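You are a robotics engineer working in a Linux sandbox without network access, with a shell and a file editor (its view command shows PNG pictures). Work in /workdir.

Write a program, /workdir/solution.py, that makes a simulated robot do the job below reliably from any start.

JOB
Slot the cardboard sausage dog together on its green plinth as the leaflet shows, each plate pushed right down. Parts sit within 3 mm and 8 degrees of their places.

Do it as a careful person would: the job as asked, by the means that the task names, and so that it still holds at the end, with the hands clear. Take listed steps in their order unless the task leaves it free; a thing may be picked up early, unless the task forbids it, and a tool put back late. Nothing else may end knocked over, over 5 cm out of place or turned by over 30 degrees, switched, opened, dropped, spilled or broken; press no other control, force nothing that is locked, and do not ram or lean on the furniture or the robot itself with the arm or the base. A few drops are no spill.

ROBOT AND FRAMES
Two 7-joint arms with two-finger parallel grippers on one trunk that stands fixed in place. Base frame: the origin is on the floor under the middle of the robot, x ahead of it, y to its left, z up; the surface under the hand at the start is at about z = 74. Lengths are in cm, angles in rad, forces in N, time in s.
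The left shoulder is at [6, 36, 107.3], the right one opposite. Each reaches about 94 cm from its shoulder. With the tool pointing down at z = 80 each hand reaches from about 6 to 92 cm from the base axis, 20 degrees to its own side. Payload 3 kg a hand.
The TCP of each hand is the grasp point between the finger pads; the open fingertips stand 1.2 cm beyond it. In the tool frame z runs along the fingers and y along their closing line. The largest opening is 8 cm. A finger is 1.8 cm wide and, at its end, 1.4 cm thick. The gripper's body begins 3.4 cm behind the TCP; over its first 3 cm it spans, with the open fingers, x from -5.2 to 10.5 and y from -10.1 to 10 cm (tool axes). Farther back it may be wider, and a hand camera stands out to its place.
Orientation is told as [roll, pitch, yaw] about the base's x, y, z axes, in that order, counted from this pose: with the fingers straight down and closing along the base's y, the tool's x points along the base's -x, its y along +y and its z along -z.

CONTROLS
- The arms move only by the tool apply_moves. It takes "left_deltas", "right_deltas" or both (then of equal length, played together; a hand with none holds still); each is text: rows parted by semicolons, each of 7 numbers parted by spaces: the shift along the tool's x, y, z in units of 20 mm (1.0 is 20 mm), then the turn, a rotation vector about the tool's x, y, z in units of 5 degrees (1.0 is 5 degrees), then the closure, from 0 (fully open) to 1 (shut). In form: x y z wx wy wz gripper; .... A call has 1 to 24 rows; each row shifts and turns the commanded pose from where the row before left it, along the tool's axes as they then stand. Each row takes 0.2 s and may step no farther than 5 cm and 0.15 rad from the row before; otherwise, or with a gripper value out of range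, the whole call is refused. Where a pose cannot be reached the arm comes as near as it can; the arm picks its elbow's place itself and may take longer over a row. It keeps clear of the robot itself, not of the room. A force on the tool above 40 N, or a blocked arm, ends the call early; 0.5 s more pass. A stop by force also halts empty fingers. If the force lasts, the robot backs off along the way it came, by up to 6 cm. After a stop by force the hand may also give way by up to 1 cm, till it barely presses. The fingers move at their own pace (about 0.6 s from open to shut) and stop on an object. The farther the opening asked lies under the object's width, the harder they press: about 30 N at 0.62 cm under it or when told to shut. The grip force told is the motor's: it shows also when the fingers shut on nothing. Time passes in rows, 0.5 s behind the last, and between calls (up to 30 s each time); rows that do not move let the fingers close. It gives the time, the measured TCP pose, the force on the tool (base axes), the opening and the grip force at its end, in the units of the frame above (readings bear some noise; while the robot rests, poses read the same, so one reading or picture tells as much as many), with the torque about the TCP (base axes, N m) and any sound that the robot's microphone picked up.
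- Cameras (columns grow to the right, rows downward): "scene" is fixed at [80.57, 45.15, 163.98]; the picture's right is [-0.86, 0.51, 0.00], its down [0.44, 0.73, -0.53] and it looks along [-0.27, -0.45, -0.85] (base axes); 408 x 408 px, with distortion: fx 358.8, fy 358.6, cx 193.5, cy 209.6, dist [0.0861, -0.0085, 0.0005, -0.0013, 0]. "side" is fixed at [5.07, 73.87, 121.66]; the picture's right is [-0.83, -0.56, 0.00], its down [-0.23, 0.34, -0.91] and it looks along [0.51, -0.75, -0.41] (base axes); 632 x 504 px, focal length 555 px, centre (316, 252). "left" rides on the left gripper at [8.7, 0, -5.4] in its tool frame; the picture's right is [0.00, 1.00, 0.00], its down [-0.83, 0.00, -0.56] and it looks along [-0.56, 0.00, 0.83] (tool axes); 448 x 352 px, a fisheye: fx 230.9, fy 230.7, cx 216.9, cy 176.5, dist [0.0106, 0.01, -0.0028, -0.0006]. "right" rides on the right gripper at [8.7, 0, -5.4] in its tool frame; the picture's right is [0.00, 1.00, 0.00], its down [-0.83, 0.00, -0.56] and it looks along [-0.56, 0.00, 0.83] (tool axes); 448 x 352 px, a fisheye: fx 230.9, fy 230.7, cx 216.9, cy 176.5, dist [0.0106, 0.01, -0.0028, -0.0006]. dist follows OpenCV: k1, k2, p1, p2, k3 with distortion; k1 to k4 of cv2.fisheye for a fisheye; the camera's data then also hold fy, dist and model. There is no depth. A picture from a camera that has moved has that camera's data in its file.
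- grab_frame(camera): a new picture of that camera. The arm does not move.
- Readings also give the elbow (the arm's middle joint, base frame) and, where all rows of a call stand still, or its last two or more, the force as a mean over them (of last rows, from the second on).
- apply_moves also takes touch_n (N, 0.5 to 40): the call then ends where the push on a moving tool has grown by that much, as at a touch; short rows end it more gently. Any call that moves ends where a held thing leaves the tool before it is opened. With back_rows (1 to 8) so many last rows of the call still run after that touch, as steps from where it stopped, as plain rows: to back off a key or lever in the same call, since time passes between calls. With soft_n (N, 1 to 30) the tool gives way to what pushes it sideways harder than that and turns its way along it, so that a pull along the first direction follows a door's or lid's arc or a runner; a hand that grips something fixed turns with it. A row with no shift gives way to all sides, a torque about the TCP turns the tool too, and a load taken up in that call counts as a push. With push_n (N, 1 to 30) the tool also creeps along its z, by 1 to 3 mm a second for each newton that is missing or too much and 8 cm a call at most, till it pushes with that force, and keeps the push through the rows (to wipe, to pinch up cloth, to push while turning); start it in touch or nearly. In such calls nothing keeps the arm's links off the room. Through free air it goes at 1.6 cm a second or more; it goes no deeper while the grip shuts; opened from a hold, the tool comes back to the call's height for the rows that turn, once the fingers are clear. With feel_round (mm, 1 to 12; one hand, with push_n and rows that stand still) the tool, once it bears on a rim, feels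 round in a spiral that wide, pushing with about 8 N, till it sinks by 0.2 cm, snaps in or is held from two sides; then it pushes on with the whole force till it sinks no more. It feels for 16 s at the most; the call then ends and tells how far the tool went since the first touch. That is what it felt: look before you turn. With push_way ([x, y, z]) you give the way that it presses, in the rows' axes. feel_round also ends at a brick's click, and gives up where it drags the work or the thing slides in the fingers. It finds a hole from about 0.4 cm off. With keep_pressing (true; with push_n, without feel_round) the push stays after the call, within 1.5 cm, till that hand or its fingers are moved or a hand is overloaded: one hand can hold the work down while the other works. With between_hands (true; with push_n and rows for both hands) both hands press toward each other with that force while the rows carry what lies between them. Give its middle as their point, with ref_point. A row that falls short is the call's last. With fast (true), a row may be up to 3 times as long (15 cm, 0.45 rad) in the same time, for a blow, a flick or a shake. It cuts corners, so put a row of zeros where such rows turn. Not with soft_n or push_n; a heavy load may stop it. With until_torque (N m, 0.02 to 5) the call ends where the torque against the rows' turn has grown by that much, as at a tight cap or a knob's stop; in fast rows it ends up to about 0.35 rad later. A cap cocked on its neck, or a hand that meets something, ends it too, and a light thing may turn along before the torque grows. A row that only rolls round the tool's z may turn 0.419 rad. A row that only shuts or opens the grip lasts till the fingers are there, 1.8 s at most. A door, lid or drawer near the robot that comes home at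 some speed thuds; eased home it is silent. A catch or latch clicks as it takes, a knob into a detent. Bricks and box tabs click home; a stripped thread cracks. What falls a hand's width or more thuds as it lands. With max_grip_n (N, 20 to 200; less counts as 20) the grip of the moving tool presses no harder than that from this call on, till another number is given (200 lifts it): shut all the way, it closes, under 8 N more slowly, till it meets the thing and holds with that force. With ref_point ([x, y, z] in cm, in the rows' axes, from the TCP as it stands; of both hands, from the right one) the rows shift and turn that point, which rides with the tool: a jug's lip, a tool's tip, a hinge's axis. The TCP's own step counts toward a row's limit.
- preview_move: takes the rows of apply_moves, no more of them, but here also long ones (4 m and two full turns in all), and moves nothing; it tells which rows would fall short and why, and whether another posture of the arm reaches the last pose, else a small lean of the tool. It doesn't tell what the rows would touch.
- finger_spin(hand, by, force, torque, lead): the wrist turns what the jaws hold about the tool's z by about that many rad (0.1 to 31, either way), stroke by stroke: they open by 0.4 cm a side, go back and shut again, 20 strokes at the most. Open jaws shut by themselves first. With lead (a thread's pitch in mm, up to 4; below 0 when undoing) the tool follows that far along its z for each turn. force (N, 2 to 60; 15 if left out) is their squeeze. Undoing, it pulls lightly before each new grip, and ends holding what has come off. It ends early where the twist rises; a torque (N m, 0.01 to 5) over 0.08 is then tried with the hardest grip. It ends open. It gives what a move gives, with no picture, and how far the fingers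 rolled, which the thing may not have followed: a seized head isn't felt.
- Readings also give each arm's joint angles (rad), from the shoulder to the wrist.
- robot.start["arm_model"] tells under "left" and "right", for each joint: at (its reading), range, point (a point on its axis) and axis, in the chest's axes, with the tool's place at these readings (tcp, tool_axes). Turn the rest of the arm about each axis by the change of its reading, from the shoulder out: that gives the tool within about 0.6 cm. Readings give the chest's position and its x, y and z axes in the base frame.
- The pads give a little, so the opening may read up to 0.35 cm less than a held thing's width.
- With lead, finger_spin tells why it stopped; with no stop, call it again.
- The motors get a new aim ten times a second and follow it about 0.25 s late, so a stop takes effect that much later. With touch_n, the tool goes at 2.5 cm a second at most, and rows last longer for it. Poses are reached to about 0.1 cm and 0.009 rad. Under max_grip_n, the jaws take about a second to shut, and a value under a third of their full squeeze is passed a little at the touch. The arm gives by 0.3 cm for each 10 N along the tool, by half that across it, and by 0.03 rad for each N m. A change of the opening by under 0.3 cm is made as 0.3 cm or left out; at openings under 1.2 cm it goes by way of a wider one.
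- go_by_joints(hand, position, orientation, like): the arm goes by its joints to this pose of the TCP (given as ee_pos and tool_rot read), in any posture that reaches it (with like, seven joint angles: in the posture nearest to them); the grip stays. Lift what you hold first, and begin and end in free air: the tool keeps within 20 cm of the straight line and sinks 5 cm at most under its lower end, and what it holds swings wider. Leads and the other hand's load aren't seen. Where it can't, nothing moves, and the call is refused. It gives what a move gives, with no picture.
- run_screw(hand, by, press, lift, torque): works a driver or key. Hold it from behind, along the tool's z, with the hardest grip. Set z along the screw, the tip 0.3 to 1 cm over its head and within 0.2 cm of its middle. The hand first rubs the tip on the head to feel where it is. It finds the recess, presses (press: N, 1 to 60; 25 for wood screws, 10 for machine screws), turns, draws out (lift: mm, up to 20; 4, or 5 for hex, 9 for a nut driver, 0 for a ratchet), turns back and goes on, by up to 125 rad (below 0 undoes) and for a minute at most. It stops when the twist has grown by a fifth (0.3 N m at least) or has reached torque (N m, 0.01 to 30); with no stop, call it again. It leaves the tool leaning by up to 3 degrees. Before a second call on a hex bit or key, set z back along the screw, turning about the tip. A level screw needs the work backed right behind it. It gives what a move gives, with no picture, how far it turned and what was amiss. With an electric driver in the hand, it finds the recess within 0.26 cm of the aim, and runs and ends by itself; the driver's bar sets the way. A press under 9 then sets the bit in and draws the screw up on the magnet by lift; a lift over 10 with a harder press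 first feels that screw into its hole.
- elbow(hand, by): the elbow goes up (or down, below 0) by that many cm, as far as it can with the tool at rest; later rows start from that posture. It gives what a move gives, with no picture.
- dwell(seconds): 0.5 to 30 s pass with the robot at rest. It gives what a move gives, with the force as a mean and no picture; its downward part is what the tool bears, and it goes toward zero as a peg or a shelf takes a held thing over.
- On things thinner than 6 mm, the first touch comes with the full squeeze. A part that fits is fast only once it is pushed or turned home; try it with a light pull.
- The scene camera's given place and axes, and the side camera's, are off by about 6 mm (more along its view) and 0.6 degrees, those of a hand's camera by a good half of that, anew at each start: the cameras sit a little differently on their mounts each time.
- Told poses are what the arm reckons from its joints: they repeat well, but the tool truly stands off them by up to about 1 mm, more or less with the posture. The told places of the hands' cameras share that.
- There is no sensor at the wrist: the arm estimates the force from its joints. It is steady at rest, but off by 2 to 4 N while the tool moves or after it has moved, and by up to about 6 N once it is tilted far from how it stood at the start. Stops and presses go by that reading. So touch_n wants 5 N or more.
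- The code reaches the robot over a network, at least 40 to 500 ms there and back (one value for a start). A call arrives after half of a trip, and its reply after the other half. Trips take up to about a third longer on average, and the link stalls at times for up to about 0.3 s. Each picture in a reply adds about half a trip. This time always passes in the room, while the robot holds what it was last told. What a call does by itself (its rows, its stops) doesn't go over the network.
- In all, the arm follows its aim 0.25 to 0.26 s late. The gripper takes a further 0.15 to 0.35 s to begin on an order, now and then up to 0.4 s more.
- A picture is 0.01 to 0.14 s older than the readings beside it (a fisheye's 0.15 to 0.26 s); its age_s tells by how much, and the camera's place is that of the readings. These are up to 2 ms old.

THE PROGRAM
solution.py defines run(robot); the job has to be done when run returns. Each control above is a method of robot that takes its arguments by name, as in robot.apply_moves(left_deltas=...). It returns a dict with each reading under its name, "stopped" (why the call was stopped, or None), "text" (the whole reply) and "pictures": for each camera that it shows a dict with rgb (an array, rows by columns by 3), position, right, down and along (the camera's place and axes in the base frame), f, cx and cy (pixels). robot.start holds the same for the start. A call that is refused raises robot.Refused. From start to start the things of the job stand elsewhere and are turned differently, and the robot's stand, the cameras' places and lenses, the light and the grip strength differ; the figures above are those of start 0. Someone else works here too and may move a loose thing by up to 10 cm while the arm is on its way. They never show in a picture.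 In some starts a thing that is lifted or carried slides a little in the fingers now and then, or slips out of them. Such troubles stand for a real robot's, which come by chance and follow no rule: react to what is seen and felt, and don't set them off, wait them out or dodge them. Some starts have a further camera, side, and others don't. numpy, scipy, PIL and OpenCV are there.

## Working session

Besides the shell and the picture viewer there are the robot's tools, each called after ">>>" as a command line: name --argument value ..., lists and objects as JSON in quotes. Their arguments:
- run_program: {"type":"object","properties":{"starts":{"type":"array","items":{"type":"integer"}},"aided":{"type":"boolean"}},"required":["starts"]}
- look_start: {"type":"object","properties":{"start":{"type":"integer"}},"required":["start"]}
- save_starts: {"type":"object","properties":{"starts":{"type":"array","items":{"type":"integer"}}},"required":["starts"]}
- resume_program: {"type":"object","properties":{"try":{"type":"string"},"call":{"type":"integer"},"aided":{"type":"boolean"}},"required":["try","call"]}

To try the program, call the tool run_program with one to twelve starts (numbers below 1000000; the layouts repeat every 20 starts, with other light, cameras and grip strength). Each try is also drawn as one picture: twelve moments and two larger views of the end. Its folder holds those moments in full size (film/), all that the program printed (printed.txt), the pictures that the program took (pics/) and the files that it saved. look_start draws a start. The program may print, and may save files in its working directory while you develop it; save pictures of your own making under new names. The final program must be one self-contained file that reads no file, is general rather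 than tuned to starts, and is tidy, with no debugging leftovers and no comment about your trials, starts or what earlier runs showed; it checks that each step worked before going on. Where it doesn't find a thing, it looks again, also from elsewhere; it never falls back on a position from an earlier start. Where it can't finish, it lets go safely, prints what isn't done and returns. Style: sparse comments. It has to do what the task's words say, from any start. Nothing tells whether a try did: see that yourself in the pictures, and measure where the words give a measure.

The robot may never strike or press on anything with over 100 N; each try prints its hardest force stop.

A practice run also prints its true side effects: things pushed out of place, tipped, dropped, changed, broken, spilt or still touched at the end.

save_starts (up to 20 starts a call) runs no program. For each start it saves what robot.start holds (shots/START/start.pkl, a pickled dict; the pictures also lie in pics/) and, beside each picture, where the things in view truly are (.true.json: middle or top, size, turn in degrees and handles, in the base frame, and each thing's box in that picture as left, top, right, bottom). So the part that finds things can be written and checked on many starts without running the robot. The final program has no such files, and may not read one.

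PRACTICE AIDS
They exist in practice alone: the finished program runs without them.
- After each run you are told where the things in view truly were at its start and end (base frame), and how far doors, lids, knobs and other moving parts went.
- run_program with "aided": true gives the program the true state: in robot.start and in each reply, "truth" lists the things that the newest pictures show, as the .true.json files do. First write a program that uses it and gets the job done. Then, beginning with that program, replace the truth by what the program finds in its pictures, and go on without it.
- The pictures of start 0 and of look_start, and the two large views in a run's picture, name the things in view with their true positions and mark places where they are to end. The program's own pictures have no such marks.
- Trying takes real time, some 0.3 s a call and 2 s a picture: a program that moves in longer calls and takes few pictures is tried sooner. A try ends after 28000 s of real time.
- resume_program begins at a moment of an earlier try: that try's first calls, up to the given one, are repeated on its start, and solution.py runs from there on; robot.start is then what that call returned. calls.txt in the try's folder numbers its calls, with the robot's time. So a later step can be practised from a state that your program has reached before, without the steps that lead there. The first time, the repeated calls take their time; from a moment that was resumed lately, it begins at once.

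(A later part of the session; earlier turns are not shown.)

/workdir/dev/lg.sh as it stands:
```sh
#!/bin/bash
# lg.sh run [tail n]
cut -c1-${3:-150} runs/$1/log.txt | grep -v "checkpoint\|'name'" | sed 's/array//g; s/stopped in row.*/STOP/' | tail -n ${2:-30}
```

>>> run_program --starts '[0,5,12,13,14,15,16,17,18,19,10,6]' --aided true

```text
start 0: the program ran to its end; ended at 659 s after 391 calls; force stops 0; side effects: none; picture: runs/018_start0/film.png
truly, at the start (base frame, cm): green plinth middle [64.2, 1.5, 75.3], turned -90.0 degrees; body plate middle [49.2, 3.5, 79.8], turned -90.0 degrees; leg plate middle [69.6, 36.9, 79.4], turned -90.0 degrees; leg plate middle [69.9, -21.1, 79.4], turned -90.0 degrees; red rib middle [62.3, 28.1, 78.2], turned -90.0 degrees; yellow rib middle [54.9, 28.0, 77.9], turned -90.0 degrees; red rib middle [62.5, -29.9, 78.2], turned -90.0 degrees; yellow rib middle [55.1, -30.0, 77.9], turned -90.0 degrees; blue rib middle [47.7, -21.2, 77.7], turned -90.0 degrees; yellow rib middle [47.7, -30.0, 77.9], turned -90.0 degrees; blue rib middle [55.1, -21.2, 77.7], turned -90.0 degrees; green collar middle [62.2, 36.9, 78.4], turned -90.0 degrees; head plate middle [69.7, 28.1, 77.7], turned -90.0 degrees; muzzle plate middle [47.5, 28.0, 77.0], turned -90.0 degrees; nose plate middle [47.4, 36.8, 76.5], turned -90.0 degrees; ear plate middle [54.8, 36.8, 78.2], turned -90.0 degrees
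truly, at the end (base frame, cm): green plinth middle [64.2, 0.5, 75.3], turned -90.0 degrees; body plate middle [64.2, 3.7, 83.4], turned -90.0 degrees; leg plate middle [64.2, 10.1, 79.4], turned 0.0 degrees; leg plate middle [64.3, -9.1, 79.4], turned -180.0 degrees; red rib middle [64.2, 7.8, 81.0], turned 0.0 degrees; yellow rib middle [64.2, 5.4, 81.0], turned 1.0 degrees; red rib middle [64.3, 2.9, 81.0], turned -180.0 degrees; yellow rib middle [64.3, 0.5, 81.0], turned -179.0 degrees; blue rib middle [64.3, -1.8, 81.0], turned -180.0 degrees; yellow rib middle [64.3, -4.3, 81.0], turned -180.0 degrees; blue rib middle [64.3, -6.6, 81.0], turned -180.0 degrees; green collar middle [64.2, 12.6, 82.8], turned 1.0 degrees; head plate middle [64.1, 15.3, 85.9], turned 0.0 degrees; muzzle plate middle [64.1, 18.6, 84.9], turned 0.0 degrees; nose plate middle [64.1, 20.9, 85.2], turned 0.0 degrees; ear plate middle [66.1, 15.3, 86.2], turned -90.0 degrees
DONE 391 658.6

start 5: the program ran to its end; ended at 535 s after 337 calls; force stops 0; side effects: sausage rib is still touched; picture: runs/018_start5/film.png
truly, at the start (base frame, cm): green plinth middle [70.6, 5.3, 75.3], turned -89.0 degrees; body plate middle [55.5, 7.1, 79.8], turned -89.0 degrees; leg plate middle [75.6, 40.8, 79.4], turned -89.0 degrees; leg plate middle [76.6, -17.2, 79.4], turned -89.0 degrees; red rib middle [68.3, 31.9, 78.2], turned -89.0 degrees; yellow rib middle [60.9, 31.7, 77.9], turned -89.0 degrees; red rib middle [69.3, -26.1, 78.2], turned -89.0 degrees; yellow rib middle [61.9, -26.3, 77.9], turned -89.0 degrees; blue rib middle [54.4, -17.6, 77.7], turned -89.0 degrees; yellow rib middle [54.5, -26.4, 77.9], turned -89.0 degrees; blue rib middle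 [61.8, -17.5, 77.7], turned -89.0 degrees; green collar middle [68.2, 40.7, 78.4], turned -89.0 degrees; head plate middle [75.7, 32.0, 77.7], turned -89.0 degrees; muzzle plate middle [53.5, 31.6, 77.0], turned -89.0 degrees; nose plate middle [53.4, 40.4, 76.5], turned -89.0 degrees; ear plate middle [60.8, 40.5, 78.2], turned -89.0 degrees
truly, at the end (base frame, cm): green plinth middle [70.6, 4.3, 75.3], turned -89.0 degrees; body plate middle [70.6, 7.4, 83.4], turned -89.0 degrees; leg plate middle [70.5, 13.9, 79.4], turned 1.0 degrees; leg plate middle [70.8, -5.3, 79.4], turned -179.0 degrees; red rib middle [70.6, 11.5, 81.0], turned 1.0 degrees; yellow rib middle [70.6, 9.1, 81.0], turned 1.0 degrees; red rib middle [70.7, 6.7, 81.0], turned -179.0 degrees; yellow rib middle [70.7, 4.3, 81.0], turned -179.0 degrees; blue rib middle [70.8, -2.9, 81.0], turned -179.0 degrees; yellow rib middle [70.8, -0.5, 81.0], turned -179.0 degrees; blue rib middle [70.7, 1.9, 81.0], turned -180.0 degrees; green collar middle [70.5, 16.3, 82.8], turned 1.0 degrees; head plate middle [70.5, 19.1, 85.9], turned 1.0 degrees; muzzle plate middle [53.6, 33.0, 77.0], turned -89.0 degrees; nose plate middle [53.5, 40.4, 76.5], turned -89.0 degrees; ear plate middle [60.9, 40.5, 78.2], turned -89.0 degrees
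FAILED at 12 329 Dropped('the muzzle plate slipped out of the fingers', <<run_path>.Part object at 0x7effcea7da90>)

start 12: the program ran to its end; ended at 719 s after 410 calls; force stops 0; side effects: none; picture: runs/018_start12/film.png
truly, at the start (base frame, cm): green plinth middle [64.8, 9.7, 75.3], turned -80.0 degrees; body plate middle [51.4, 10.9, 79.8], turned -90.0 degrees; leg plate middle [71.8, 44.3, 79.4], turned -90.0 degrees; leg plate middle [72.2, -13.7, 79.4], turned -90.0 degrees; red rib middle [64.4, 35.5, 78.2], turned -90.0 degrees; yellow rib middle [57.0, 35.4, 77.9], turned -90.0 degrees; red rib middle [64.9, -22.5, 78.2], turned -90.0 degrees; yellow rib middle [57.5, -22.6, 77.9], turned -90.0 degrees; blue rib middle [50.0, -13.8, 77.7], turned -90.0 degrees; yellow rib middle [50.1, -22.6, 77.9], turned -90.0 degrees; blue rib middle [57.4, -13.8, 77.7], turned -90.0 degrees; green collar middle [64.4, 44.3, 78.4], turned -90.0 degrees; head plate middle [71.8, 35.5, 77.7], turned -90.0 degrees; muzzle plate middle [49.6, 35.4, 77.0], turned -90.0 degrees; nose plate middle [49.6, 44.2, 76.5], turned -90.0 degrees; ear plate middle [57.0, 44.2, 78.2], turned -90.0 degrees
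truly, at the end (base frame, cm): green plinth middle [65.0, 8.3, 75.3], turned -80.0 degrees; body plate middle [64.5, 11.4, 83.4], turned -80.0 degrees; leg plate middle [63.4, 17.8, 79.4], turned 10.0 degrees; leg plate middle [66.6, -1.2, 79.4], turned -170.0 degrees; red rib middle [63.8, 15.4, 81.0], turned 10.0 degrees; yellow rib middle [64.2, 13.0, 81.0], turned 10.0 degrees; red rib middle [64.6, 10.7, 81.0], turned -170.0 degrees; yellow rib middle [65.0, 8.3, 81.0], turned -170.0 degrees; blue rib middle [66.2, 1.2, 81.0], turned -170.0 degrees; yellow rib middle [65.9, 3.6, 81.0], turned -170.0 degrees; blue rib middle [65.5, 5.9, 81.0], turned -170.0 degrees; green collar middle [63.0, 20.1, 82.8], turned 10.0 degrees; head plate middle [62.5, 22.9, 85.9], turned 10.0 degrees; muzzle plate middle [62.0, 26.0, 84.9], turned 9.0 degrees; nose plate middle [61.6, 28.4, 85.2], turned 9.0 degrees; ear plate middle [64.5, 23.2, 86.2], turned -80.0 degrees
DONE 410 719.4

start 13: the program ran to its end; ended at 714 s after 417 calls; force stops 0; side effects: none; picture: runs/018_start13/film.png
truly, at the start (base frame, cm): green plinth middle [69.8, 9.3, 75.3], turned 106.0 degrees; body plate middle [53.9, 7.2, 79.8], turned -95.0 degrees; leg plate middle [77.3, 38.5, 79.4], turned -95.0 degrees; leg plate middle [72.2, -19.2, 79.4], turned -95.0 degrees; red rib middle [69.1, 30.4, 78.2], turned -95.0 degrees; yellow rib middle [61.8, 31.1, 77.9], turned -95.0 degrees; red rib middle [64.1, -27.4, 78.2], turned -95.0 degrees; yellow rib middle [56.7, -26.7, 77.9], turned -95.0 degrees; blue rib middle [50.1, -17.3, 77.7], turned -95.0 degrees; yellow rib middle [49.3, -26.1, 77.9], turned -95.0 degrees; blue rib middle [57.5, -17.9, 77.7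], turned -95.0 degrees; green collar middle [69.9, 39.2, 78.4], turned -95.0 degrees; head plate middle [76.5, 29.8, 77.7], turned -95.0 degrees; muzzle plate middle [54.4, 31.7, 77.0], turned -95.0 degrees; nose plate middle [55.2, 40.5, 76.5], turned -95.0 degrees; ear plate middle [62.5, 39.8, 78.2], turned -95.0 degrees
truly, at the end (base frame, cm): green plinth middle [69.9, 5.6, 75.3], turned 114.0 degrees; body plate middle [68.7, 8.4, 83.4], turned -66.0 degrees; leg plate middle [66.0, 14.4, 79.4], turned 24.0 degrees; leg plate middle [73.9, -3.1, 79.4], turned -156.0 degrees; red rib middle [67.0, 12.2, 81.0], turned 24.0 degrees; yellow rib middle [68.0, 10.0, 81.0], turned 24.0 degrees; red rib middle [69.0, 7.8, 81.0], turned -156.0 degrees; yellow rib middle [72.0, 1.3, 81.0], turned -156.0 degrees; blue rib middle [71.0, 3.5, 81.0], turned -156.0 degrees; yellow rib middle [70.0, 5.6, 81.0], turned -156.0 degrees; blue rib middle [73.0, -1.0, 81.0], turned -156.0 degrees; green collar middle [65.1, 16.5, 82.8], turned 24.0 degrees; head plate middle [63.9, 19.1, 85.9], turned 24.0 degrees; muzzle plate middle [62.6, 22.0, 84.9], turned 24.0 degrees; nose plate middle [61.6, 24.2, 85.2], turned 24.0 degrees; ear plate middle [65.7, 19.9, 86.2], turned -66.0 degrees
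DONE 417 713.9

start 14: the program ran to its end; ended at 238 s after 201 calls; force stops 0; side effects: sausage legs is still touched; picture: runs/018_start14/film.png
truly, at the start (base frame, cm): green plinth middle [67.4, 8.5, 75.3], turned -87.0 degrees; body plate middle [51.1, 8.0, 79.8], turned -89.0 degrees; leg plate middle [71.1, 41.7, 79.4], turned -89.0 degrees; leg plate middle [72.2, -16.3, 79.4], turned -89.0 degrees; red rib middle [63.9, 32.8, 78.2], turned -89.0 degrees; yellow rib middle [56.5, 32.6, 77.9], turned -89.0 degrees; red rib middle [65.0, -25.2, 78.2], turned -89.0 degrees; yellow rib middle [57.6, -25.4, 77.9], turned -89.0 degrees; blue rib middle [50.0, -16.7, 77.7], turned -89.0 degrees; yellow rib middle [50.2, -25.5, 77.9], turned -89.0 degrees; blue rib middle [57.4, -16.6, 77.7], turned -89.0 degrees; green collar middle [63.7, 41.6, 78.4], turned -89.0 degrees; head plate middle [71.3, 32.9, 77.7], turned -89.0 degrees; muzzle plate middle [49.1, 32.5, 77.0], turned -89.0 degrees; nose plate middle [48.9, 41.3, 76.5], turned -89.0 degrees; ear plate middle [56.3, 41.4, 78.2], turned -89.0 degrees
truly, at the end (base frame, cm): green plinth middle [67.6, 5.5, 75.3], turned -86.0 degrees; body plate middle [51.1, 8.0, 79.8], turned -89.0 degrees; leg plate middle [66.9, 15.1, 79.4], turned 4.0 degrees; leg plate middle [67.5, -4.3, 80.6], turned -176.0 degrees; red rib middle [63.9, 32.8, 78.2], turned -89.0 degrees; yellow rib middle [56.5, 32.6, 77.9], turned -89.0 degrees; red rib middle [65.0, -25.2, 78.2], turned -89.0 degrees; yellow rib middle [57.6, -25.4, 77.9], turned -89.0 degrees; blue rib middle [50.0, -16.7, 77.7], turned -89.0 degrees; yellow rib middle [50.2, -25.5, 77.9], turned -89.0 degrees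; blue rib middle [57.4, -16.6, 77.7], turned -89.0 degrees; green collar middle [63.7, 41.6, 78.4], turned -89.0 degrees; head plate middle [71.3, 32.9, 77.7], turned -89.0 degrees; muzzle plate middle [49.1, 32.5, 77.0], turned -89.0 degrees; nose plate middle [48.9, 41.3, 76.5], turned -89.0 degrees; ear plate middle [56.3, 41.4, 78.2], turned -89.0 degrees
FAILED at 1 201 Trouble('the leg plate does not go into its slot')

start 15: the program ran to its end; ended at 721 s after 441 calls; force stops 0; side effects: none; picture: runs/018_start15/film.png
truly, at the start (base frame, cm): green plinth middle [66.7, 13.8, 75.3], turned -90.0 degrees; body plate middle [51.7, 16.0, 79.8], turned -90.0 degrees; leg plate middle [72.5, 49.2, 79.4], turned -90.0 degrees; leg plate middle [72.2, -8.8, 79.4], turned -90.0 degrees; red rib middle [65.1, 40.4, 78.2], turned -90.0 degrees; yellow rib middle [57.7, 40.4, 77.9], turned -90.0 degrees; red rib middle [64.8, -17.6, 78.2], turned -90.0 degrees; yellow rib middle [57.4, -17.6, 77.9], turned -90.0 degrees; blue rib middle [50.0, -8.7, 77.7], turned -90.0 degrees; yellow rib middle [50.0, -17.5, 77.9], turned -90.0 degrees; blue rib middle [57.4, -8.8, 77.7], turned -90.0 degrees; green collar middle [65.1, 49.2, 78.4], turned -90.0 degrees; head plate middle [72.5, 40.4, 77.7], turned -90.0 degrees; muzzle plate middle [50.3, 40.5, 77.0], turned -90.0 degrees; nose plate middle [50.3, 49.3, 76.5], turned -90.0 degrees; ear plate middle [57.7, 49.2, 78.2], turned -90.0 degrees
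truly, at the end (base frame, cm): green plinth middle [66.7, 12.8, 75.3], turned -90.0 degrees; body plate middle [66.8, 16.0, 83.4], turned -90.0 degrees; leg plate middle [66.9, 22.5, 79.4], turned 0.0 degrees; leg plate middle [66.8, 3.3, 79.4], turned 180.0 degrees; red rib middle [66.9, 20.1, 81.0], turned 0.0 degrees; yellow rib middle [66.9, 17.7, 81.0], turned 0.0 degrees; red rib middle [66.8, 15.3, 81.0], turned 0.0 degrees; yellow rib middle [66.8, 12.9, 81.0], turned 180.0 degrees; blue rib middle [66.8, 5.7, 81.0], turned 180.0 degrees; yellow rib middle [66.8, 8.1, 81.0], turned 180.0 degrees; blue rib middle [66.8, 10.5, 81.0], turned 180.0 degrees; green collar middle [66.9, 24.9, 82.8], turned 0.0 degrees; head plate middle [66.9, 27.7, 85.9], turned -2.0 degrees; muzzle plate middle [66.9, 30.9, 84.9], turned 0.0 degrees; nose plate middle [66.9, 33.3, 85.2], turned 0.0 degrees; ear plate middle [68.9, 27.6, 86.2], turned -92.0 degrees
DONE 441 721.1

start 16: the program ran to its end; ended at 204 s after 190 calls; force stops 0; side effects: sausage legs is still touched; picture: runs/018_start16/film.png
truly, at the start (base frame, cm): green plinth middle [63.3, -3.6, 75.3], turned -87.0 degrees; body plate middle [48.2, -2.2, 79.8], turned -87.0 degrees; leg plate middle [67.2, 32.0, 79.4], turned -87.0 degrees; leg plate middle [69.9, -25.9, 79.4], turned -87.0 degrees; red rib middle [60.3, 22.9, 78.2], turned -87.0 degrees; yellow rib middle [52.9, 22.5, 77.9], turned -87.0 degrees; red rib middle [62.9, -35.1, 78.2], turned -87.0 degrees; yellow rib middle [55.5, -35.4, 77.9], turned -87.0 degrees; blue rib middle [47.7, -27.0, 77.7], turned -87.0 degrees; yellow rib middle [48.1, -35.7, 77.9], turned -87.0 degrees; blue rib middle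 [55.1, -26.6, 77.7], turned -87.0 degrees; green collar middle [59.8, 31.7, 78.4], turned -87.0 degrees; head plate middle [67.6, 23.2, 77.7], turned -87.0 degrees; muzzle plate middle [45.5, 22.2, 77.0], turned -87.0 degrees; nose plate middle [45.1, 31.0, 76.5], turned -87.0 degrees; ear plate middle [52.5, 31.3, 78.2], turned -87.0 degrees
truly, at the end (base frame, cm): green plinth middle [63.3, -4.6, 75.3], turned -88.0 degrees; body plate middle [48.2, -2.2, 79.8], turned -87.0 degrees; leg plate middle [62.5, 4.9, 79.8], turned 2.0 degrees; leg plate middle [69.9, -25.9, 79.4], turned -87.0 degrees; red rib middle [60.3, 22.9, 78.2], turned -88.0 degrees; yellow rib middle [52.9, 22.5, 77.9], turned -88.0 degrees; red rib middle [62.9, -35.1, 78.2], turned -87.0 degrees; yellow rib middle [55.5, -35.4, 77.9], turned -87.0 degrees; blue rib middle [47.7, -27.0, 77.7], turned -87.0 degrees; yellow rib middle [48.1, -35.7, 77.9], turned -87.0 degrees; blue rib middle [55.1, -26.6, 77.7], turned -87.0 degrees; green collar middle [59.9, 31.7, 78.4], turned -87.0 degrees; head plate middle [67.7, 23.2, 77.7], turned -88.0 degrees; muzzle plate middle [45.5, 22.2, 77.0], turned -88.0 degrees; nose plate middle [45.1, 31.0, 76.5], turned -87.0 degrees; ear plate middle [52.5, 31.3, 78.2], turned -87.0 degrees
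FAILED at 0 190 Trouble('the leg plate does not go into its slot')

start 17: the program ran to its end; ended at 701 s after 422 calls; force stops 0; side effects: none; picture: runs/018_start17/film.png
truly, at the start (base frame, cm): green plinth middle [59.7, 5.0, 75.3], turned -90.0 degrees; body plate middle [44.7, 7.2, 79.8], turned -90.0 degrees; leg plate middle [65.3, 40.4, 79.4], turned -90.0 degrees; leg plate middle [65.3, -17.6, 79.4], turned -90.0 degrees; red rib middle [57.9, 31.7, 78.2], turned -90.0 degrees; yellow rib middle [50.5, 31.7, 77.9], turned -90.0 degrees; red rib middle [57.8, -26.3, 78.2], turned -90.0 degrees; yellow rib middle [50.4, -26.3, 77.9], turned -90.0 degrees; blue rib middle [43.1, -17.5, 77.7], turned -90.0 degrees; yellow rib middle [43.0, -26.3, 77.9], turned -90.0 degrees; blue rib middle [50.5, -17.5, 77.7], turned -90.0 degrees; green collar middle [57.9, 40.5, 78.4], turned -90.0 degrees; head plate middle [65.3, 31.6, 77.7], turned -90.0 degrees; muzzle plate middle [43.1, 31.7, 77.0], turned -90.0 degrees; nose plate middle [43.1, 40.5, 76.5], turned -90.0 degrees; ear plate middle [50.5, 40.5, 78.2], turned -90.0 degrees
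truly, at the end (base frame, cm): green plinth middle [59.9, 3.8, 75.3], turned -90.0 degrees; body plate middle [59.9, 6.9, 83.4], turned -90.0 degrees; leg plate middle [60.0, 13.4, 79.4], turned 0.0 degrees; leg plate middle [59.8, -5.8, 79.4], turned 180.0 degrees; red rib middle [59.9, 11.0, 81.0], turned 0.0 degrees; yellow rib middle [59.9, 8.6, 81.0], turned 0.0 degrees; red rib middle [59.9, 6.2, 81.0], turned 179.0 degrees; yellow rib middle [59.9, -1.0, 81.0], turned 180.0 degrees; blue rib middle [59.9, 1.4, 81.0], turned 180.0 degrees; yellow rib middle [59.9, 3.8, 81.0], turned 179.0 degrees; blue rib middle [59.9, -3.3, 81.0], turned 180.0 degrees; green collar middle [60.0, 15.8, 82.8], turned 0.0 degrees; head plate middle [60.0, 18.6, 85.9], turned -2.0 degrees; muzzle plate middle [60.0, 21.9, 84.9], turned -1.0 degrees; nose plate middle [60.0, 24.2, 85.2], turned -1.0 degrees; ear plate middle [62.0, 18.6, 86.2], turned -93.0 degrees
DONE 422 700.6

start 18: the program ran to its end; ended at 768 s after 458 calls; force stops 0; side effects: none; picture: runs/018_start18/film.png
truly, at the start (base frame, cm): green plinth middle [71.2, 11.9, 75.3], turned -106.0 degrees; body plate middle [58.1, 11.4, 79.8], turned -92.0 degrees; leg plate middle [79.8, 44.0, 79.4], turned -92.0 degrees; leg plate middle [77.9, -14.0, 79.4], turned -92.0 degrees; red rib middle [72.1, 35.4, 78.2], turned -92.0 degrees; yellow rib middle [64.7, 35.7, 77.9], turned -92.0 degrees; red rib middle [70.2, -22.5, 78.2], turned -92.0 degrees; yellow rib middle [62.8, -22.3, 77.9], turned -92.0 degrees; blue rib middle [55.7, -13.2, 77.7], turned -92.0 degrees; yellow rib middle [55.4, -22.0, 77.9], turned -92.0 degrees; blue rib middle [63.1, -13.5, 77.7], turned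 -92.0 degrees; green collar middle [72.4, 44.2, 78.4], turned -92.0 degrees; head plate middle [79.5, 35.2, 77.7], turned -92.0 degrees; muzzle plate middle [57.3, 35.9, 77.0], turned -92.0 degrees; nose plate middle [57.6, 44.7, 76.5], turned -92.0 degrees; ear plate middle [65.0, 44.5, 78.2], turned -92.0 degrees
truly, at the end (base frame, cm): green plinth middle [71.1, 8.5, 75.3], turned -106.0 degrees; body plate middle [72.0, 11.5, 83.4], turned -107.0 degrees; leg plate middle [73.9, 17.7, 79.4], turned -16.0 degrees; leg plate middle [68.4, -0.7, 79.4], turned 164.0 degrees; red rib middle [73.2, 15.4, 81.0], turned -17.0 degrees; yellow rib middle [72.5, 13.1, 81.0], turned -17.0 degrees; red rib middle [71.9, 10.8, 81.0], turned -17.0 degrees; yellow rib middle [69.8, 3.9, 81.0], turned 163.0 degrees; blue rib middle [70.5, 6.2, 81.0], turned 163.0 degrees; yellow rib middle [71.2, 8.5, 81.0], turned -17.0 degrees; blue rib middle [69.1, 1.6, 81.0], turned 163.0 degrees; green collar middle [74.6, 20.0, 82.8], turned -17.0 degrees; head plate middle [75.4, 22.7, 85.9], turned -17.0 degrees; muzzle plate middle [76.3, 25.8, 84.9], turned -17.0 degrees; nose plate middle [77.0, 28.1, 85.2], turned -17.0 degrees; ear plate middle [77.3, 22.1, 86.2], turned -107.0 degrees
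DONE 458 767.8

start 19: the program ran to its end; ended at 728 s after 404 calls; force stops 0; side effects: none; picture: runs/018_start19/film.png
truly, at the start (base frame, cm): green plinth middle [62.1, 14.0, 75.3], turned -93.0 degrees; body plate middle [47.2, 16.8, 79.8], turned -93.0 degrees; leg plate middle [69.4, 49.1, 79.4], turned -93.0 degrees; leg plate middle [66.6, -8.9, 79.4], turned -93.0 degrees; red rib middle [61.6, 40.6, 78.2], turned -93.0 degrees; yellow rib middle [54.2, 41.0, 77.9], turned -93.0 degrees; red rib middle [58.8, -17.3, 78.2], turned -93.0 degrees; yellow rib middle [51.4, -17.0, 77.9], turned -93.0 degrees; blue rib middle [44.4, -7.8, 77.7], turned -93.0 degrees; yellow rib middle [44.0, -16.6, 77.9], turned -93.0 degrees; blue rib middle [51.8, -8.2, 77.7], turned -93.0 degrees; green collar middle [62.0, 49.4, 78.4], turned -93.0 degrees; head plate middle [69.0, 40.3, 77.7], turned -93.0 degrees; muzzle plate middle [46.8, 41.3, 77.0], turned -93.0 degrees; nose plate middle [47.2, 50.1, 76.5], turned -93.0 degrees; ear plate middle [54.6, 49.8, 78.2], turned -93.0 degrees
truly, at the end (base frame, cm): green plinth middle [62.0, 13.0, 75.3], turned -93.0 degrees; body plate middle [62.3, 16.1, 83.4], turned -92.0 degrees; leg plate middle [62.5, 22.6, 79.4], turned -3.0 degrees; leg plate middle [61.7, 3.4, 79.4], turned 177.0 degrees; red rib middle [62.4, 20.2, 81.0], turned -3.0 degrees; yellow rib middle [62.3, 17.8, 81.0], turned -2.0 degrees; red rib middle [62.2, 15.4, 81.0], turned 178.0 degrees; yellow rib middle [61.9, 8.2, 81.0], turned 178.0 degrees; blue rib middle [62.0, 10.6, 81.0], turned 178.0 degrees; yellow rib middle [62.1, 13.0, 81.0], turned 177.0 degrees; blue rib middle [61.8, 5.8, 81.0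], turned 178.0 degrees; green collar middle [62.7, 25.0, 82.8], turned -3.0 degrees; head plate middle [62.8, 27.8, 85.9], turned -3.0 degrees; muzzle plate middle [62.9, 31.0, 84.9], turned -3.0 degrees; nose plate middle [63.0, 33.4, 85.2], turned -3.0 degrees; ear plate middle [64.7, 27.7, 86.2], turned -93.0 degrees
DONE 404 728.4

start 10: the program ran to its end; ended at 828 s after 412 calls; force stops 0; side effects: none; picture: runs/018_start10/film.png
truly, at the start (base frame, cm): green plinth middle [69.3, -1.3, 75.3], turned -103.0 degrees; body plate middle [52.8, 3.2, 79.8], turned -85.0 degrees; leg plate middle [70.2, 38.2, 79.4], turned -85.0 degrees; leg plate middle [75.6, -19.5, 79.4], turned -85.0 degrees; red rib middle [63.6, 28.8, 78.2], turned -85.0 degrees; yellow rib middle [56.3, 28.1, 77.9], turned -85.0 degrees; red rib middle [69.0, -28.9, 78.2], turned -85.0 degrees; yellow rib middle [61.6, -29.6, 77.9], turned -85.0 degrees; blue rib middle [53.4, -21.6, 77.7], turned -85.0 degrees; yellow rib middle [54.3, -30.3, 77.9], turned -85.0 degrees; blue rib middle [60.8, -20.9, 77.7], turned -85.0 degrees; green collar middle [62.8, 37.6, 78.4], turned -85.0 degrees; head plate middle [71.0, 29.5, 77.7], turned -85.0 degrees; muzzle plate middle [48.9, 27.4, 77.0], turned -85.0 degrees; nose plate middle [48.1, 36.2, 76.5], turned -85.0 degrees; ear plate middle [55.4, 36.9, 78.2], turned -85.0 degrees
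truly, at the end (base frame, cm): green plinth middle [69.5, 0.4, 75.3], turned -103.0 degrees; body plate middle [70.3, 3.5, 83.4], turned -103.0 degrees; leg plate middle [71.8, 9.8, 79.4], turned -13.0 degrees; leg plate middle [67.3, -8.9, 79.4], turned 167.0 degrees; red rib middle [71.2, 7.5, 81.0], turned -13.0 degrees; yellow rib middle [70.7, 5.1, 81.0], turned -13.0 degrees; red rib middle [70.1, 2.8, 81.0], turned 167.0 degrees; yellow rib middle [69.6, 0.5, 81.0], turned 167.0 degrees; blue rib middle [69.0, -1.8, 81.0], turned 166.0 degrees; yellow rib middle [68.4, -4.2, 81.0], turned 166.0 degrees; blue rib middle [67.9, -6.5, 81.0], turned 166.0 degrees; green collar middle [72.4, 12.2, 82.8], turned -13.0 degrees; head plate middle [73.0, 14.9, 85.9], turned -14.0 degrees; muzzle plate middle [73.8, 18.0, 84.9], turned -13.0 degrees; nose plate middle [74.3, 20.3, 85.2], turned -14.0 degrees; ear plate middle [74.9, 14.4, 86.2], turned -105.0 degrees
DONE 412 827.6

start 6: the program ran to its end; ended at 313 s after 260 calls; force stops 0; side effects: sausage spine is still touched; picture: runs/018_start6/film.png
truly, at the start (base frame, cm): green plinth middle [61.0, -4.3, 75.3], turned -52.0 degrees; body plate middle [45.7, 0.4, 79.8], turned -88.0 degrees; leg plate middle [64.8, 34.6, 79.4], turned -88.0 degrees; leg plate middle [67.3, -23.4, 79.4], turned -88.0 degrees; red rib middle [57.8, 25.5, 78.2], turned -88.0 degrees; yellow rib middle [50.4, 25.2, 77.9], turned -88.0 degrees; red rib middle [60.3, -32.5, 78.2], turned -88.0 degrees; yellow rib middle [52.9, -32.8, 77.9], turned -88.0 degrees; blue rib middle [45.1, -24.3, 77.7], turned -88.0 degrees; yellow rib middle [45.5, -33.1, 77.9], turned -88.0 degrees; blue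 rib middle [52.5, -24.0, 77.7], turned -88.0 degrees; green collar middle [57.5, 34.3, 78.4], turned -88.0 degrees; head plate middle [65.2, 25.8, 77.7], turned -88.0 degrees; muzzle plate middle [43.0, 24.9, 77.0], turned -88.0 degrees; nose plate middle [42.7, 33.6, 76.5], turned -88.0 degrees; ear plate middle [50.1, 34.0, 78.2], turned -88.0 degrees
truly, at the end (base frame, cm): green plinth middle [60.8, -4.1, 75.3], turned -52.0 degrees; body plate middle [59.1, -1.5, 90.4], turned -52.0 degrees; leg plate middle [52.1, 7.1, 75.8], turned 38.0 degrees; leg plate middle [63.4, -8.4, 76.2], turned -145.0 degrees; red rib middle [57.9, 25.4, 78.2], turned -88.0 degrees; yellow rib middle [50.5, 25.2, 77.9], turned -88.0 degrees; red rib middle [60.3, -32.5, 78.2], turned -88.0 degrees; yellow rib middle [52.9, -32.8, 77.9], turned -88.0 degrees; blue rib middle [45.2, -24.3, 77.7], turned -88.0 degrees; yellow rib middle [45.5, -33.1, 77.9], turned -88.0 degrees; blue rib middle [52.6, -24.0, 77.7], turned -88.0 degrees; green collar middle [57.6, 34.2, 78.4], turned -88.0 degrees; head plate middle [65.3, 25.7, 77.7], turned -88.0 degrees; muzzle plate middle [43.1, 24.9, 77.0], turned -88.0 degrees; nose plate middle [42.8, 33.7, 76.5], turned -88.0 degrees; ear plate middle [50.2, 33.9, 78.2], turned -88.0 degrees
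FAILED at 2 260 Trouble('the body plate does not go into its slot')
```

```bash
cd /workdir; cat > dev/sum.sh <<'E'
#!/bin/bash
for d in runs/$1_*; do echo -n "${d##*_}: "; grep -h "sink\|room\|press\|parts\|SOUND\|BAD" $d/log.txt | sed -E 's/^\[[^]]*\] *//; s/ \(.*//; s/ \[.*//; s/ plate//; s/press /p/; s/sink /s/; s/ of /\//' | tr '\n' ' ' | cut -c1-${2:-520}; echo; done
E
chmod +x dev/sum.sh; dev/sum.sh 018 330; echo; dev/lg.sh 018_start14 999 | sed -n '6,40p'; echo;  dev/lg.sh 018_start16 999 | sed -n '6,30p'
```

```text
start0: 16 parts s0.13/0.0 room 4.92 -1.0 0.0 5.92 s0.14/0.0 s0.03/0.0 s0.01/0.0 s1.7/1.65 p-0.02 s1.64/1.65 p-0.05 s1.24/1.25 p-0.02 s1.24/1.25 p-0.05 s1.25/1.25 p-0.04 s1.21/1.25 p-0.04 s1.24/1.25 p-0.05 p-0.04 s0.29/0.4 p-0.04 s1.82/1.85 p-0.06 s0.4/0.4 p-0.05 s0.28/0.35 p-0.07 s1.18/1.15 p-0.14 s-0.18/0.0 p-0.05 s1.19/1.15 p-0.11 

start10: 16 parts s0.08/0.0 room 4.07 1.75 0.0 5.81 s0.05/0.0 s0.04/0.0 s-0.04/0.0 s1.65/1.65 p0.01 s1.62/1.65 p0.01 s1.2/1.25 p0.01 s1.25/1.25 p0.0 s1.31/1.25 p-0.01 s1.24/1.25 p-0.06 s1.23/1.25 p-0.03 p-0.04 s0.36/0.4 p-0.04 s1.82/1.85 p-0.06 s0.29/0.4 p-0.04 s0.26/0.35 p-0.06 s1.14/1.15 p-0.11 s1.09/0.0 s-0.11/0.0 p-0.04 s1.15/1.15 p-

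start12: 16 parts s1.07/0.0 s1.08/0.0 s0.09/0.0 room 4.26 -1.5 0.0 5.76 s0.07/0.0 s1.08/0.0 s1.08/0.0 s0.12/0.0 s-0.01/0.0 s1.55/1.65 p-0.07 s1.73/1.65 p-0.1 s1.23/1.25 p-0.06 s1.43/1.25 p-0.04 s1.29/1.25 p-0.04 s1.39/1.25 p-0.03 s1.26/1.25 p-0.04 p-0.01 s0.41/0.4 p-0.13 s1.79/1.85 p-0.11 s0.37/0.4 p-0.1 s0.29/0.35 p-0.12 s1.2/1.15 p-0.1

start13: 16 parts s0.16/0.0 room 0.79 -3.75 8.0 5.8 s0.14/0.0 s0.06/0.0 s0.08/0.0 s1.71/1.65 p-0.04 s1.63/1.65 p-0.04 s1.26/1.25 p0.05 s1.34/1.25 p0.06 s1.29/1.25 p0.03 s1.35/1.25 p0.02 s1.22/1.25 p0.01 p0.0 s0.42/0.4 p-0.04 s1.89/1.85 p-0.04 s0.35/0.4 p-0.05 s0.32/0.35 p-0.03 s1.17/1.15 p-0.11 s-0.13/0.0 p-0.03 s1.14/1.15 p-0.11 

start14: 16 parts s1.05/0.0 s1.04/0.0 s0.09/0.0 room 2.69 -3.0 0.0 5.69 s0.1/0.0 s3.5/0.0 s3.53/0.0 s3.53/0.0 s3.53/0.0 s3.55/0.0 s3.28/0.0 s3.61/0.0 s3.59/0.0 s3.59/0.0 s3.54/0.0 s3.54/0.0 s3.55/0.0 s3.58/0.0 s3.56/0.0 s3.22/0.0 s3.6/0.0 s3.59/0.0 s3.59/0.0 s3.53/0.0 s3.55/0.0 s3.53/0.0 s3.55/0.0 s3.53/0.0 s3.16/0.0 s3.58/0.0 s3.56/0.0 

start15: 16 parts s0.15/0.0 room 4.71 -1.0 0.0 5.71 s0.14/0.0 s0.1/0.0 s0.04/0.0 s1.66/1.65 p-0.05 s1.66/1.65 p-0.07 s-0.19/0.0 s1.23/1.25 p-0.05 s1.26/1.25 p0.05 s1.15/1.25 p0.04 s1.26/1.25 p0.02 s1.34/1.25 p0.05 p0.04 s0.41/0.4 p-0.08 s1.77/1.85 p-0.06 s0.34/0.4 p-0.06 s0.3/0.35 p-0.02 s1.18/1.15 p-0.13 s-0.09/0.0 p-0.02 s1.21/1.15 p-0

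start16: 16 parts s0.99/0.0 s1.15/0.0 s1.15/0.0 s0.15/0.0 room 4.88 -1.0 0.0 5.88 s3.14/0.0 s3.25/0.0 s3.24/0.0 s3.21/0.0 s3.24/0.0 s3.22/0.0 s3.24/0.0 s3.23/0.0 s3.23/0.0 s3.26/0.0 s3.27/0.0 s3.29/0.0 s3.29/0.0 s3.28/0.0 s3.3/0.0 s3.3/0.0 s3.3/0.0 s3.31/0.0 s3.25/0.0 s3.25/0.0 s3.23/0.0 s3.22/0.0 s3.27/0.0 s3.23/0.0 s3.26/0.0 s3.28/0.0 

start17: 16 parts s0.14/0.0 room 4.89 -1.0 0.0 5.89 s0.14/0.0 s0.1/0.0 s0.04/0.0 s1.71/1.65 p-0.02 s1.58/1.65 p0.01 s1.25/1.25 p0.02 s1.31/1.25 p0.02 s1.2/1.25 p0.04 s1.31/1.25 p0.03 s1.29/1.25 p-0.0 p-0.01 s0.39/0.4 p-0.05 s1.76/1.85 p-0.06 s0.35/0.4 p-0.04 s0.29/0.35 p-0.04 s1.14/1.15 p-0.11 s-0.12/0.0 p0.06 s1.18/1.15 p-0.1 

start18: 16 parts s0.11/0.0 room 2.49 -3.25 0.0 5.74 s0.13/0.0 s0.11/0.0 s2.08/0.0 s2.05/0.0 s0.03/0.0 s1.68/1.65 p0.01 s1.61/1.65 p-0.05 s-0.1/0.0 s1.27/1.25 p-0.03 s-0.08/0.0 s1.31/1.25 p-0.0 s1.28/1.25 p0.07 s1.31/1.25 p0.05 s1.27/1.25 p0.03 p0.05 s0.42/0.4 p-0.0 s1.83/1.85 p-0.04 s0.4/0.4 p-0.04 s0.27/0.35 p-0.05 s1.2/1.15 p-0.13 s-0

start19: 16 parts s0.14/0.0 room 4.92 -1.0 0.0 5.92 s0.14/0.0 s0.02/0.0 s-0.0/0.0 s1.65/1.65 p-0.0 s1.67/1.65 p-0.05 s1.18/1.25 p-0.01 s1.34/1.25 p-0.04 s1.22/1.25 p-0.03 s1.28/1.25 p-0.06 s1.27/1.25 p-0.02 p-0.02 s0.29/0.4 p-0.04 s1.77/1.85 p-0.03 s0.39/0.4 p-0.08 s0.23/0.35 p-0.09 s1.22/1.15 p-0.12 s-0.09/0.0 p-0.0 s1.18/1.15 p-0.12 

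start5: 16 parts s1.05/0.0 s1.08/0.0 s1.07/0.0 s1.05/0.0 s0.07/0.0 room 4.89 -1.0 0.0 5.89 s1.02/0.0 s0.05/0.0 s1.11/0.0 s1.12/0.0 s0.15/0.0 s0.03/0.0 s1.65/1.65 p0.03 s1.7/1.65 p0.0 s1.37/1.25 p0.05 s1.24/1.25 p0.17 s1.27/1.25 p0.01 s1.24/1.25 p0.1 s1.32/1.25 p0.04 p0.0 s0.37/0.4 p-0.06 s1.77/1.85 p-0.09 

start6: 16 parts s0.13/0.0 room 7.39 0.0 0.0 7.39 s1.02/0.0 s0.96/0.0 s0.94/0.0 s1.08/0.0 s0.9/0.0 s0.84/0.0 s0.79/0.0 s1.16/0.0 s1.17/0.0 s0.83/0.0 s0.79/0.0 s0.79/0.0 s0.77/0.0 s0.76/0.0 s0.76/0.0 s0.67/0.0 s0.69/0.0 s1.29/0.0 s0.62/0.0 s3.07/0.0 s3.03/0.0 s2.99/0.0 s3.1/0.0 s3.03/0.0 s3.11/0.0 s3.03/0.0 s3.09/0.0 s3.4/0.0 s3.09/0.0 s


[38 56s] take left leg plate 0.98 [-0.02 -0.04  0.06] [ 0.5   0.2  -0.09]
[38 56s]   true-est leg plate [-0.04  0.01 -0.05] dyaw -0.1 tilt 0
[44 71s]   measure plinth 1.0 [0.06 0.09 0.04] [-0.01 -0.    0.6 ]
[44 71s]   true-est plinth [-0.1   0.03 -0.01] dyaw -1.1 tilt 0
[45 73s]     settled (0, ([0.02, 0.02, 0.01]), ([-0.  ,  0.  , -0.01]))
[45 73s]     held true-est [-0.    0.08 -0.09] tilt 0 minus host [ 0.1   0.05 -0.08]
[46 74s]     sink 1.05 of 0.0 (1.0, 1.0, 1.0) [0.3 0.2 2.2] STOP
[50 78s]     settled (2, ([ 0.02,  0.02, -0.01]), ([-0.  , -0.  ,  0.01]))
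[50 78s]     held true-est [ 0.02  0.08 -0.06] tilt 0 minus host [ 0.12  0.05 -0.05]
[51 79s]     sink 1.04 of 0.0 (1.0, 1.0, 1.0) [-0.4 -0.1 -0.3] STOP
[57 84s]     settled (3, ([-0.  , -0.1 , -0.02]), ([-0., -0.,  0.]))
[57 84s]     held true-est [ 0.02  0.07 -0.07] tilt 1 minus host [ 0.12  0.04 -0.06]
[58 86s]     sink 0.09 of 0.0 (1.0, 1.0, 1.0) [-0.4 -0.1  1.9] STOP
[58 86s] room 2.69 -3.0 0.0 5.69
[62 94s]   measure plinth 1.0 [ 0.03  0.08 -0.02] [-0.    0.01  0.1 ]
[62 94s]   true-est plinth [0.02 0.05 0.01] dyaw -0.2 tilt 0
[65 97s]     settled (2, ([-0.  ,  0.02,  0.02]), ([-0.,  0., -0.]))
[65 97s]     held true-est [ 0.03 -0.   -0.06] tilt 0 minus host [ 0.01 -0.05 -0.07]
[66 99s]     sink 0.1 of 0.0 (1.0, 1.0, 1.0) [0.6 0.3 0.7] STOP
[69 103s]   final leg plate [0.02 0.08 0.02] dyaw -0.2 tilt 0
[74 111s] take right leg plate 0.99 [0.01 0.11 0.17] [-1.21 -1.41  0.02]
[74 111s]   true-est leg plate [-0.01 -0.01 -0.07] dyaw -0.1 tilt 0
[81 126s]   measure plinth 0.8 [-0.02 -0.06  0.05] [ 0.    0.02 -0.32]
[81 126s]   true-est plinth [ 0.07  0.04 -0.03] dyaw 0.1 tilt 0
[82 128s]     sink 3.5 of 0.0 (1.0, 1.0, 1.0) [-1.1 -0.3  1.1] STOP
[88 132s]     settled (3, ([ 0.04, -0.07, -0.08]), ([ 0., -0.,  0.]))
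[88 132s]     held true-est [-0.68 -0.17 -2.5 ] tilt 3 minus host [-0.76 -0.21 -2.47]
[89 134s]     sink 3.53 of 0.0 (1.0, 1.0, 1.0) [0.4 0.4 0.8] STOP
[91 135s]     settled (0, ([ 0.02,  0.03, -0.05]), ([ 0., -0.,  0.]))
[91 135s]     held true-est [-0.66 -0.13 -2.47] tilt 3 minus host [-0.73 -0.17 -2.44]
[92 136s]     sink 3.53 of 0.0 (1.0, 1.0, 1.0) [-0.3  0.   1.3] STOP
[94 138s]     settled (0, ([-0.04,  0.01, -0.02]), ([ 0., -0.,  0.]))
[94 138s]     held true-est [-0.7  -0.16 -2.44] tilt 3 minus host [-0.78 -0.2  -2.41]
[95 139s]     sink 3.53 of 0.0 (1.0, 1.0, 1.0) [1.5 0.5 0.5] STOP
[98 142s]     settled (1, ([-0.01,  0.02,  0.01]), ([ 0., -0.,  0.]))

[38 56s] take left leg plate 0.96 [ 0.06  0.06 -0.21] [ 1.78 -1.09 -0.07]
[38 56s]   true-est leg plate [-0.07  0.02  0.01] dyaw 0.8 tilt 0
[45 71s]   measure plinth 0.91 [ 0.05  0.02 -0.07] [-0.    0.04 -0.24]
[45 71s]   true-est plinth [-0.01  0.08  0.16] dyaw 0.5 tilt 0
[46 72s]     settled (0, ([-0.01,  0.02, -0.05]), ([-0.,  0., -0.]))
[46 72s]     held true-est [-0.    0.01  0.02] tilt 0 minus host [ 0.01 -0.08 -0.14]
[47 74s]     sink 0.99 of 0.0 (1.0, 1.0, 1.0) [-2.4 -0.3  1.4] STOP
[49 75s]     settled (0, ([ 0.03, -0.01,  0.01]), ([ 0., -0.,  0.]))
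[49 75s]     held true-est [ 0.04 -0.   -0.01] tilt 0 minus host [ 0.05 -0.08 -0.17]
[50 76s]     sink 1.15 of 0.0 (1.0, 1.0, 1.0) [ 1.2 -0.3  1.8] STOP
[52 78s]     settled (0, ([ 0.03, -0.02,  0.07]), ([ 0., -0.,  0.]))
[52 78s]     held true-est [ 0.   -0.02  0.05] tilt 0 minus host [ 0.01 -0.11 -0.11]
[53 79s]     sink 1.15 of 0.0 (1.0, 1.0, 1.0) [-2.2 -0.2  1.6] STOP
[55 80s]     settled (0, ([-0.04,  0.01, -0.05]), ([-0.,  0.,  0.]))
[55 80s]     held true-est [-0.02 -0.04  0.03] tilt 0 minus host [-0.   -0.12 -0.13]
[56 82s]     sink 0.15 of 0.0 (1.0, 1.0, 1.0) [-0.7  0.9  3.2] STOP
[56 82s] room 4.88 -1.0 0.0 5.88
[60 90s]   measure plinth 0.97 [-0.12 -0.03  0.07] [-0.   -0.05 -0.24]
[60 90s]   true-est plinth [ 0.02 -0.04  0.09] dyaw -0.2 tilt 0
[61 92s]     sink 3.14 of 0.0 (1.0, 1.0, 1.0) [1.1 1.4 2.6] STOP
[65 95s]     settled (2, ([ 0.03, -0.03, -0.  ]), ([-0., -0.,  0.]))
[65 95s]     held true-est [-0.59 -0.1  -2.73] tilt 11 minus host [-0.61 -0.06 -2.83]
[66 96s]     sink 3.25 of 0.0 (1.0, 1.0, 1.0) [-0.8 -1.   1. ] STOP
[69 98s]     settled (1, ([-0.03, -0.  ,  0.02]), ([0.01, 0.  , 0.  ]))
[69 98s]     held true-est [-0.64  0.01 -2.71] tilt 11 minus host [-0.66  0.04 -2.81]
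```

```bash
cd /workdir && dev/lg.sh 018_start6 999 | sed -n '6,48p'; echo; dev/lg.sh 018_start5 26 | head -14;  grep "muzzle\|nose" runs/018_start5/log.txt | tail -3
```

```text
[38 56s] take left leg plate 0.95 [ 0.06 -0.1  -0.02] [0.75 0.72 0.04]
[38 56s]   true-est leg plate [-0.17  0.06 -0.07] dyaw 0.4 tilt 0
[47 74s]   measure plinth 0.91 [0.08 0.02 0.04] [-0.    0.03  0.27]
[47 74s]   true-est plinth [-0.03  0.04  0.01] dyaw -0.3 tilt 0
[48 76s]     settled (0, ([ 0.02, -0.03, -0.04]), ([-0., -0.,  0.]))
[48 76s]     held true-est [-0.06  0.07 -0.13] tilt 0 minus host [-0.04  0.03 -0.14]
[49 78s]     sink 0.13 of 0.0 (1.0, 1.0, 1.0) [0.  0.6 0.2] STOP
[49 78s] room 7.39 0.0 0.0 7.39
[52 82s]   final leg plate [-0.08  0.    0.02] dyaw -0.3 tilt 0
[57 91s] take right leg plate 0.98 [-0.07  0.07 -0.  ] [-0.88  1.11  0.01]
[57 91s]   true-est leg plate [-0.04 -0.07 -0.04] dyaw -0.2 tilt 0
[66 106s]   measure plinth 0.98 [-0.08 -0.03  0.05] [-0.01 -0.01 -0.35]
[66 106s]   true-est plinth [ 0.05 -0.   -0.04] dyaw 0.1 tilt 0
[69 110s]     settled (2, ([-0.  ,  0.03, -0.01]), ([-0.,  0.,  0.]))
[69 110s]     held true-est [-0.04  0.   -0.04] tilt 0 minus host [-0.09  0.01 -0.  ]
[70 111s]     sink 1.02 of 0.0 (1.0, 1.0, 1.0) [0.4 1.2 0.6] STOP
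[72 113s]     settled (0, ([-0.  , -0.02,  0.02]), ([-0.  ,  0.  , -0.01]))
[72 113s]     held true-est [ 0.05  0.03 -0.03] tilt 0 minus host [0.   0.04 0.01]
[73 114s]     sink 0.96 of 0.0 (1.0, 1.0, 1.0) [0.6 1.3 2.1] STOP
[75 116s]     settled (0, ([-0.04,  0.  , -0.08]), ([-0.,  0.,  0.]))
[75 116s]     held true-est [-0.07  0.   -0.03] tilt 1 minus host [-0.12  0.01  0.01]
[76 117s]     sink 0.94 of 0.0 (1.0, 1.0, 1.0) [-2.1  1.   2.1] STOP
[82 122s]     settled (3, ([-0.  ,  0.06,  0.04]), ([-0.,  0.,  0.]))
[82 122s]     held true-est [-0.02 -0.09 -0.02] tilt 1 minus host [-0.06 -0.09  0.02]
[83 123s]     sink 1.08 of 0.0 (1.0, 1.0, 1.0) [-0.1 -0.5  0.1] STOP
[87 127s]     settled (2, ([-0.02,  0.03,  0.02]), ([-0., -0.,  0.]))
[87 127s]     held true-est [-0.06 -0.02 -0.03] tilt 2 minus host [-0.11 -0.01  0.01]
[88 128s]     sink 0.9 of 0.0 (1.0, 1.0, 1.0) [-2.2  0.3  1.7] STOP
[93 132s]     settled (3, ([ 0.02, -0.04, -0.04]), ([-0., -0.,  0.]))
[93 132s]     held true-est [-0.06 -0.03 -0.09] tilt 2 minus host [-0.11 -0.02 -0.05]
[94 134s]     sink 0.84 of 0.0 (1.0, 1.0, 1.0) [-1.4  2.3  1.4] STOP
[100 139s]     settled (3, ([ 0.06,  0.01, -0.03]), ([ 0., -0.,  0.]))
[100 139s]     held true-est [-0.09 -0.1  -0.08] tilt 3 minus host [-0.14 -0.1  -0.04]
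[101 140s]     sink 0.79 of 0.0 (1.0, 1.0, 1.0) [-0.8  2.1  1.9] STOP
[104 143s]     settled (1, ([-0.02, -0.03,  0.01]), ([-0.  ,  0.01,  0.  ]))
[104 143s]     held true-est [-0.2  -0.14 -0.04] tilt 4 minus host [-0.24 -0.14 -0.  ]
[105 144s]     sink 1.16 of 0.0 (1.0, 1.0, 1.0) [-0.6  0.2  1.2] STOP
[108 147s]     settled (1, ([ 0.02, -0.03,  0.05]), ([ 0., -0.,  0.]))
[108 147s]     held true-est [-0.19 -0.15  0.  ] tilt 4 minus host [-0.24 -0.15  0.04]
[109 148s]     sink 1.17 of 0.0 (1.0, 1.0, 1.0) [-1.3  0.6  2.1] STOP
[112 151s]   measure plinth 0.98 [ 0.01  0.   -0.02] [ 0.   -0.02  0.01]
[112 151s]   true-est plinth [ 0.04  0.   -0.01] dyaw 0.1 tilt 0
[117 156s]     settled (3, ([-0.07,  0.02,  0.06]), ([-0.  ,  0.01,  0.  ]))

[301 474s]   press -0.06 [0.1 0.3 7.9] None
[302 476s]   final collar [-0.02 -0.02  0.07] dyaw 0.3 tilt 1
[306 481s] take left head plate 0.97 [-0.01  0.09 -0.  ] [1.35 2.28 0.02]
[306 481s]   true-est head plate [-0.03 -0.13  0.17] dyaw 0.2 tilt 0
[313 496s]   measure body plate 0.82 [ 0.    0.03 -0.07] [0.14 0.1  0.1 ]
[313 496s]   true-est body plate [ 0.01 -0.09  0.05] dyaw 0.2 tilt 1
[314 498s]     settled (0, ([-0.03,  0.03,  0.07]), ([ 0., -0., -0.]))
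[314 498s]     held true-est [ 0.05 -0.    0.14] tilt 0 minus host [0.04 0.09 0.09]
[315 500s]     sink 1.77 of 1.85 (2.17, 2.6100000000000003, 4.78) [-0.5  0.9 -0.1] None
[319 506s]   press -0.09 [-0.6  1.1  8.5] None
[320 507s]   final head plate [-0.04 -0.04  0.05] dyaw 0.2 tilt 1
[324 513s] take left muzzle plate 0.93 [ 0.01 -0.02  0.08] [ 0.47 -0.02  0.  ]
[324 513s]   true-est muzzle plate [-0.   -0.07  0.11] dyaw -0.1 tilt 0
[329 525s] EXC Dropped('the muzzle plate slipped out of the fingers', <<run_path>.Part object at 0x7effcea7da90>) t(seat) @ inv(part.held), entry + 2.
<run_path>.Dropped: ('the muzzle plate slipped out of the fingers', <<run_path>.Part object at 0x7effcea7da90>)
[337 535s] {'name': 'muzzle plate', 'centre': [53.6, 33.0, 77.0], 'size': [4.2, 0.4, 4.0], 'yaw': -89.0, 'tilt': 0, 'foot_top_z': [75.0, 79.0]}
[337 535s] {'name': 'nose plate', 'centre': [53.5, 40.4, 76.5], 'size': [3.0, 0.4, 3.0], 'yaw': -89.0, 'tilt': 0, 'foot_top_z': [75.0, 78.0]}
```

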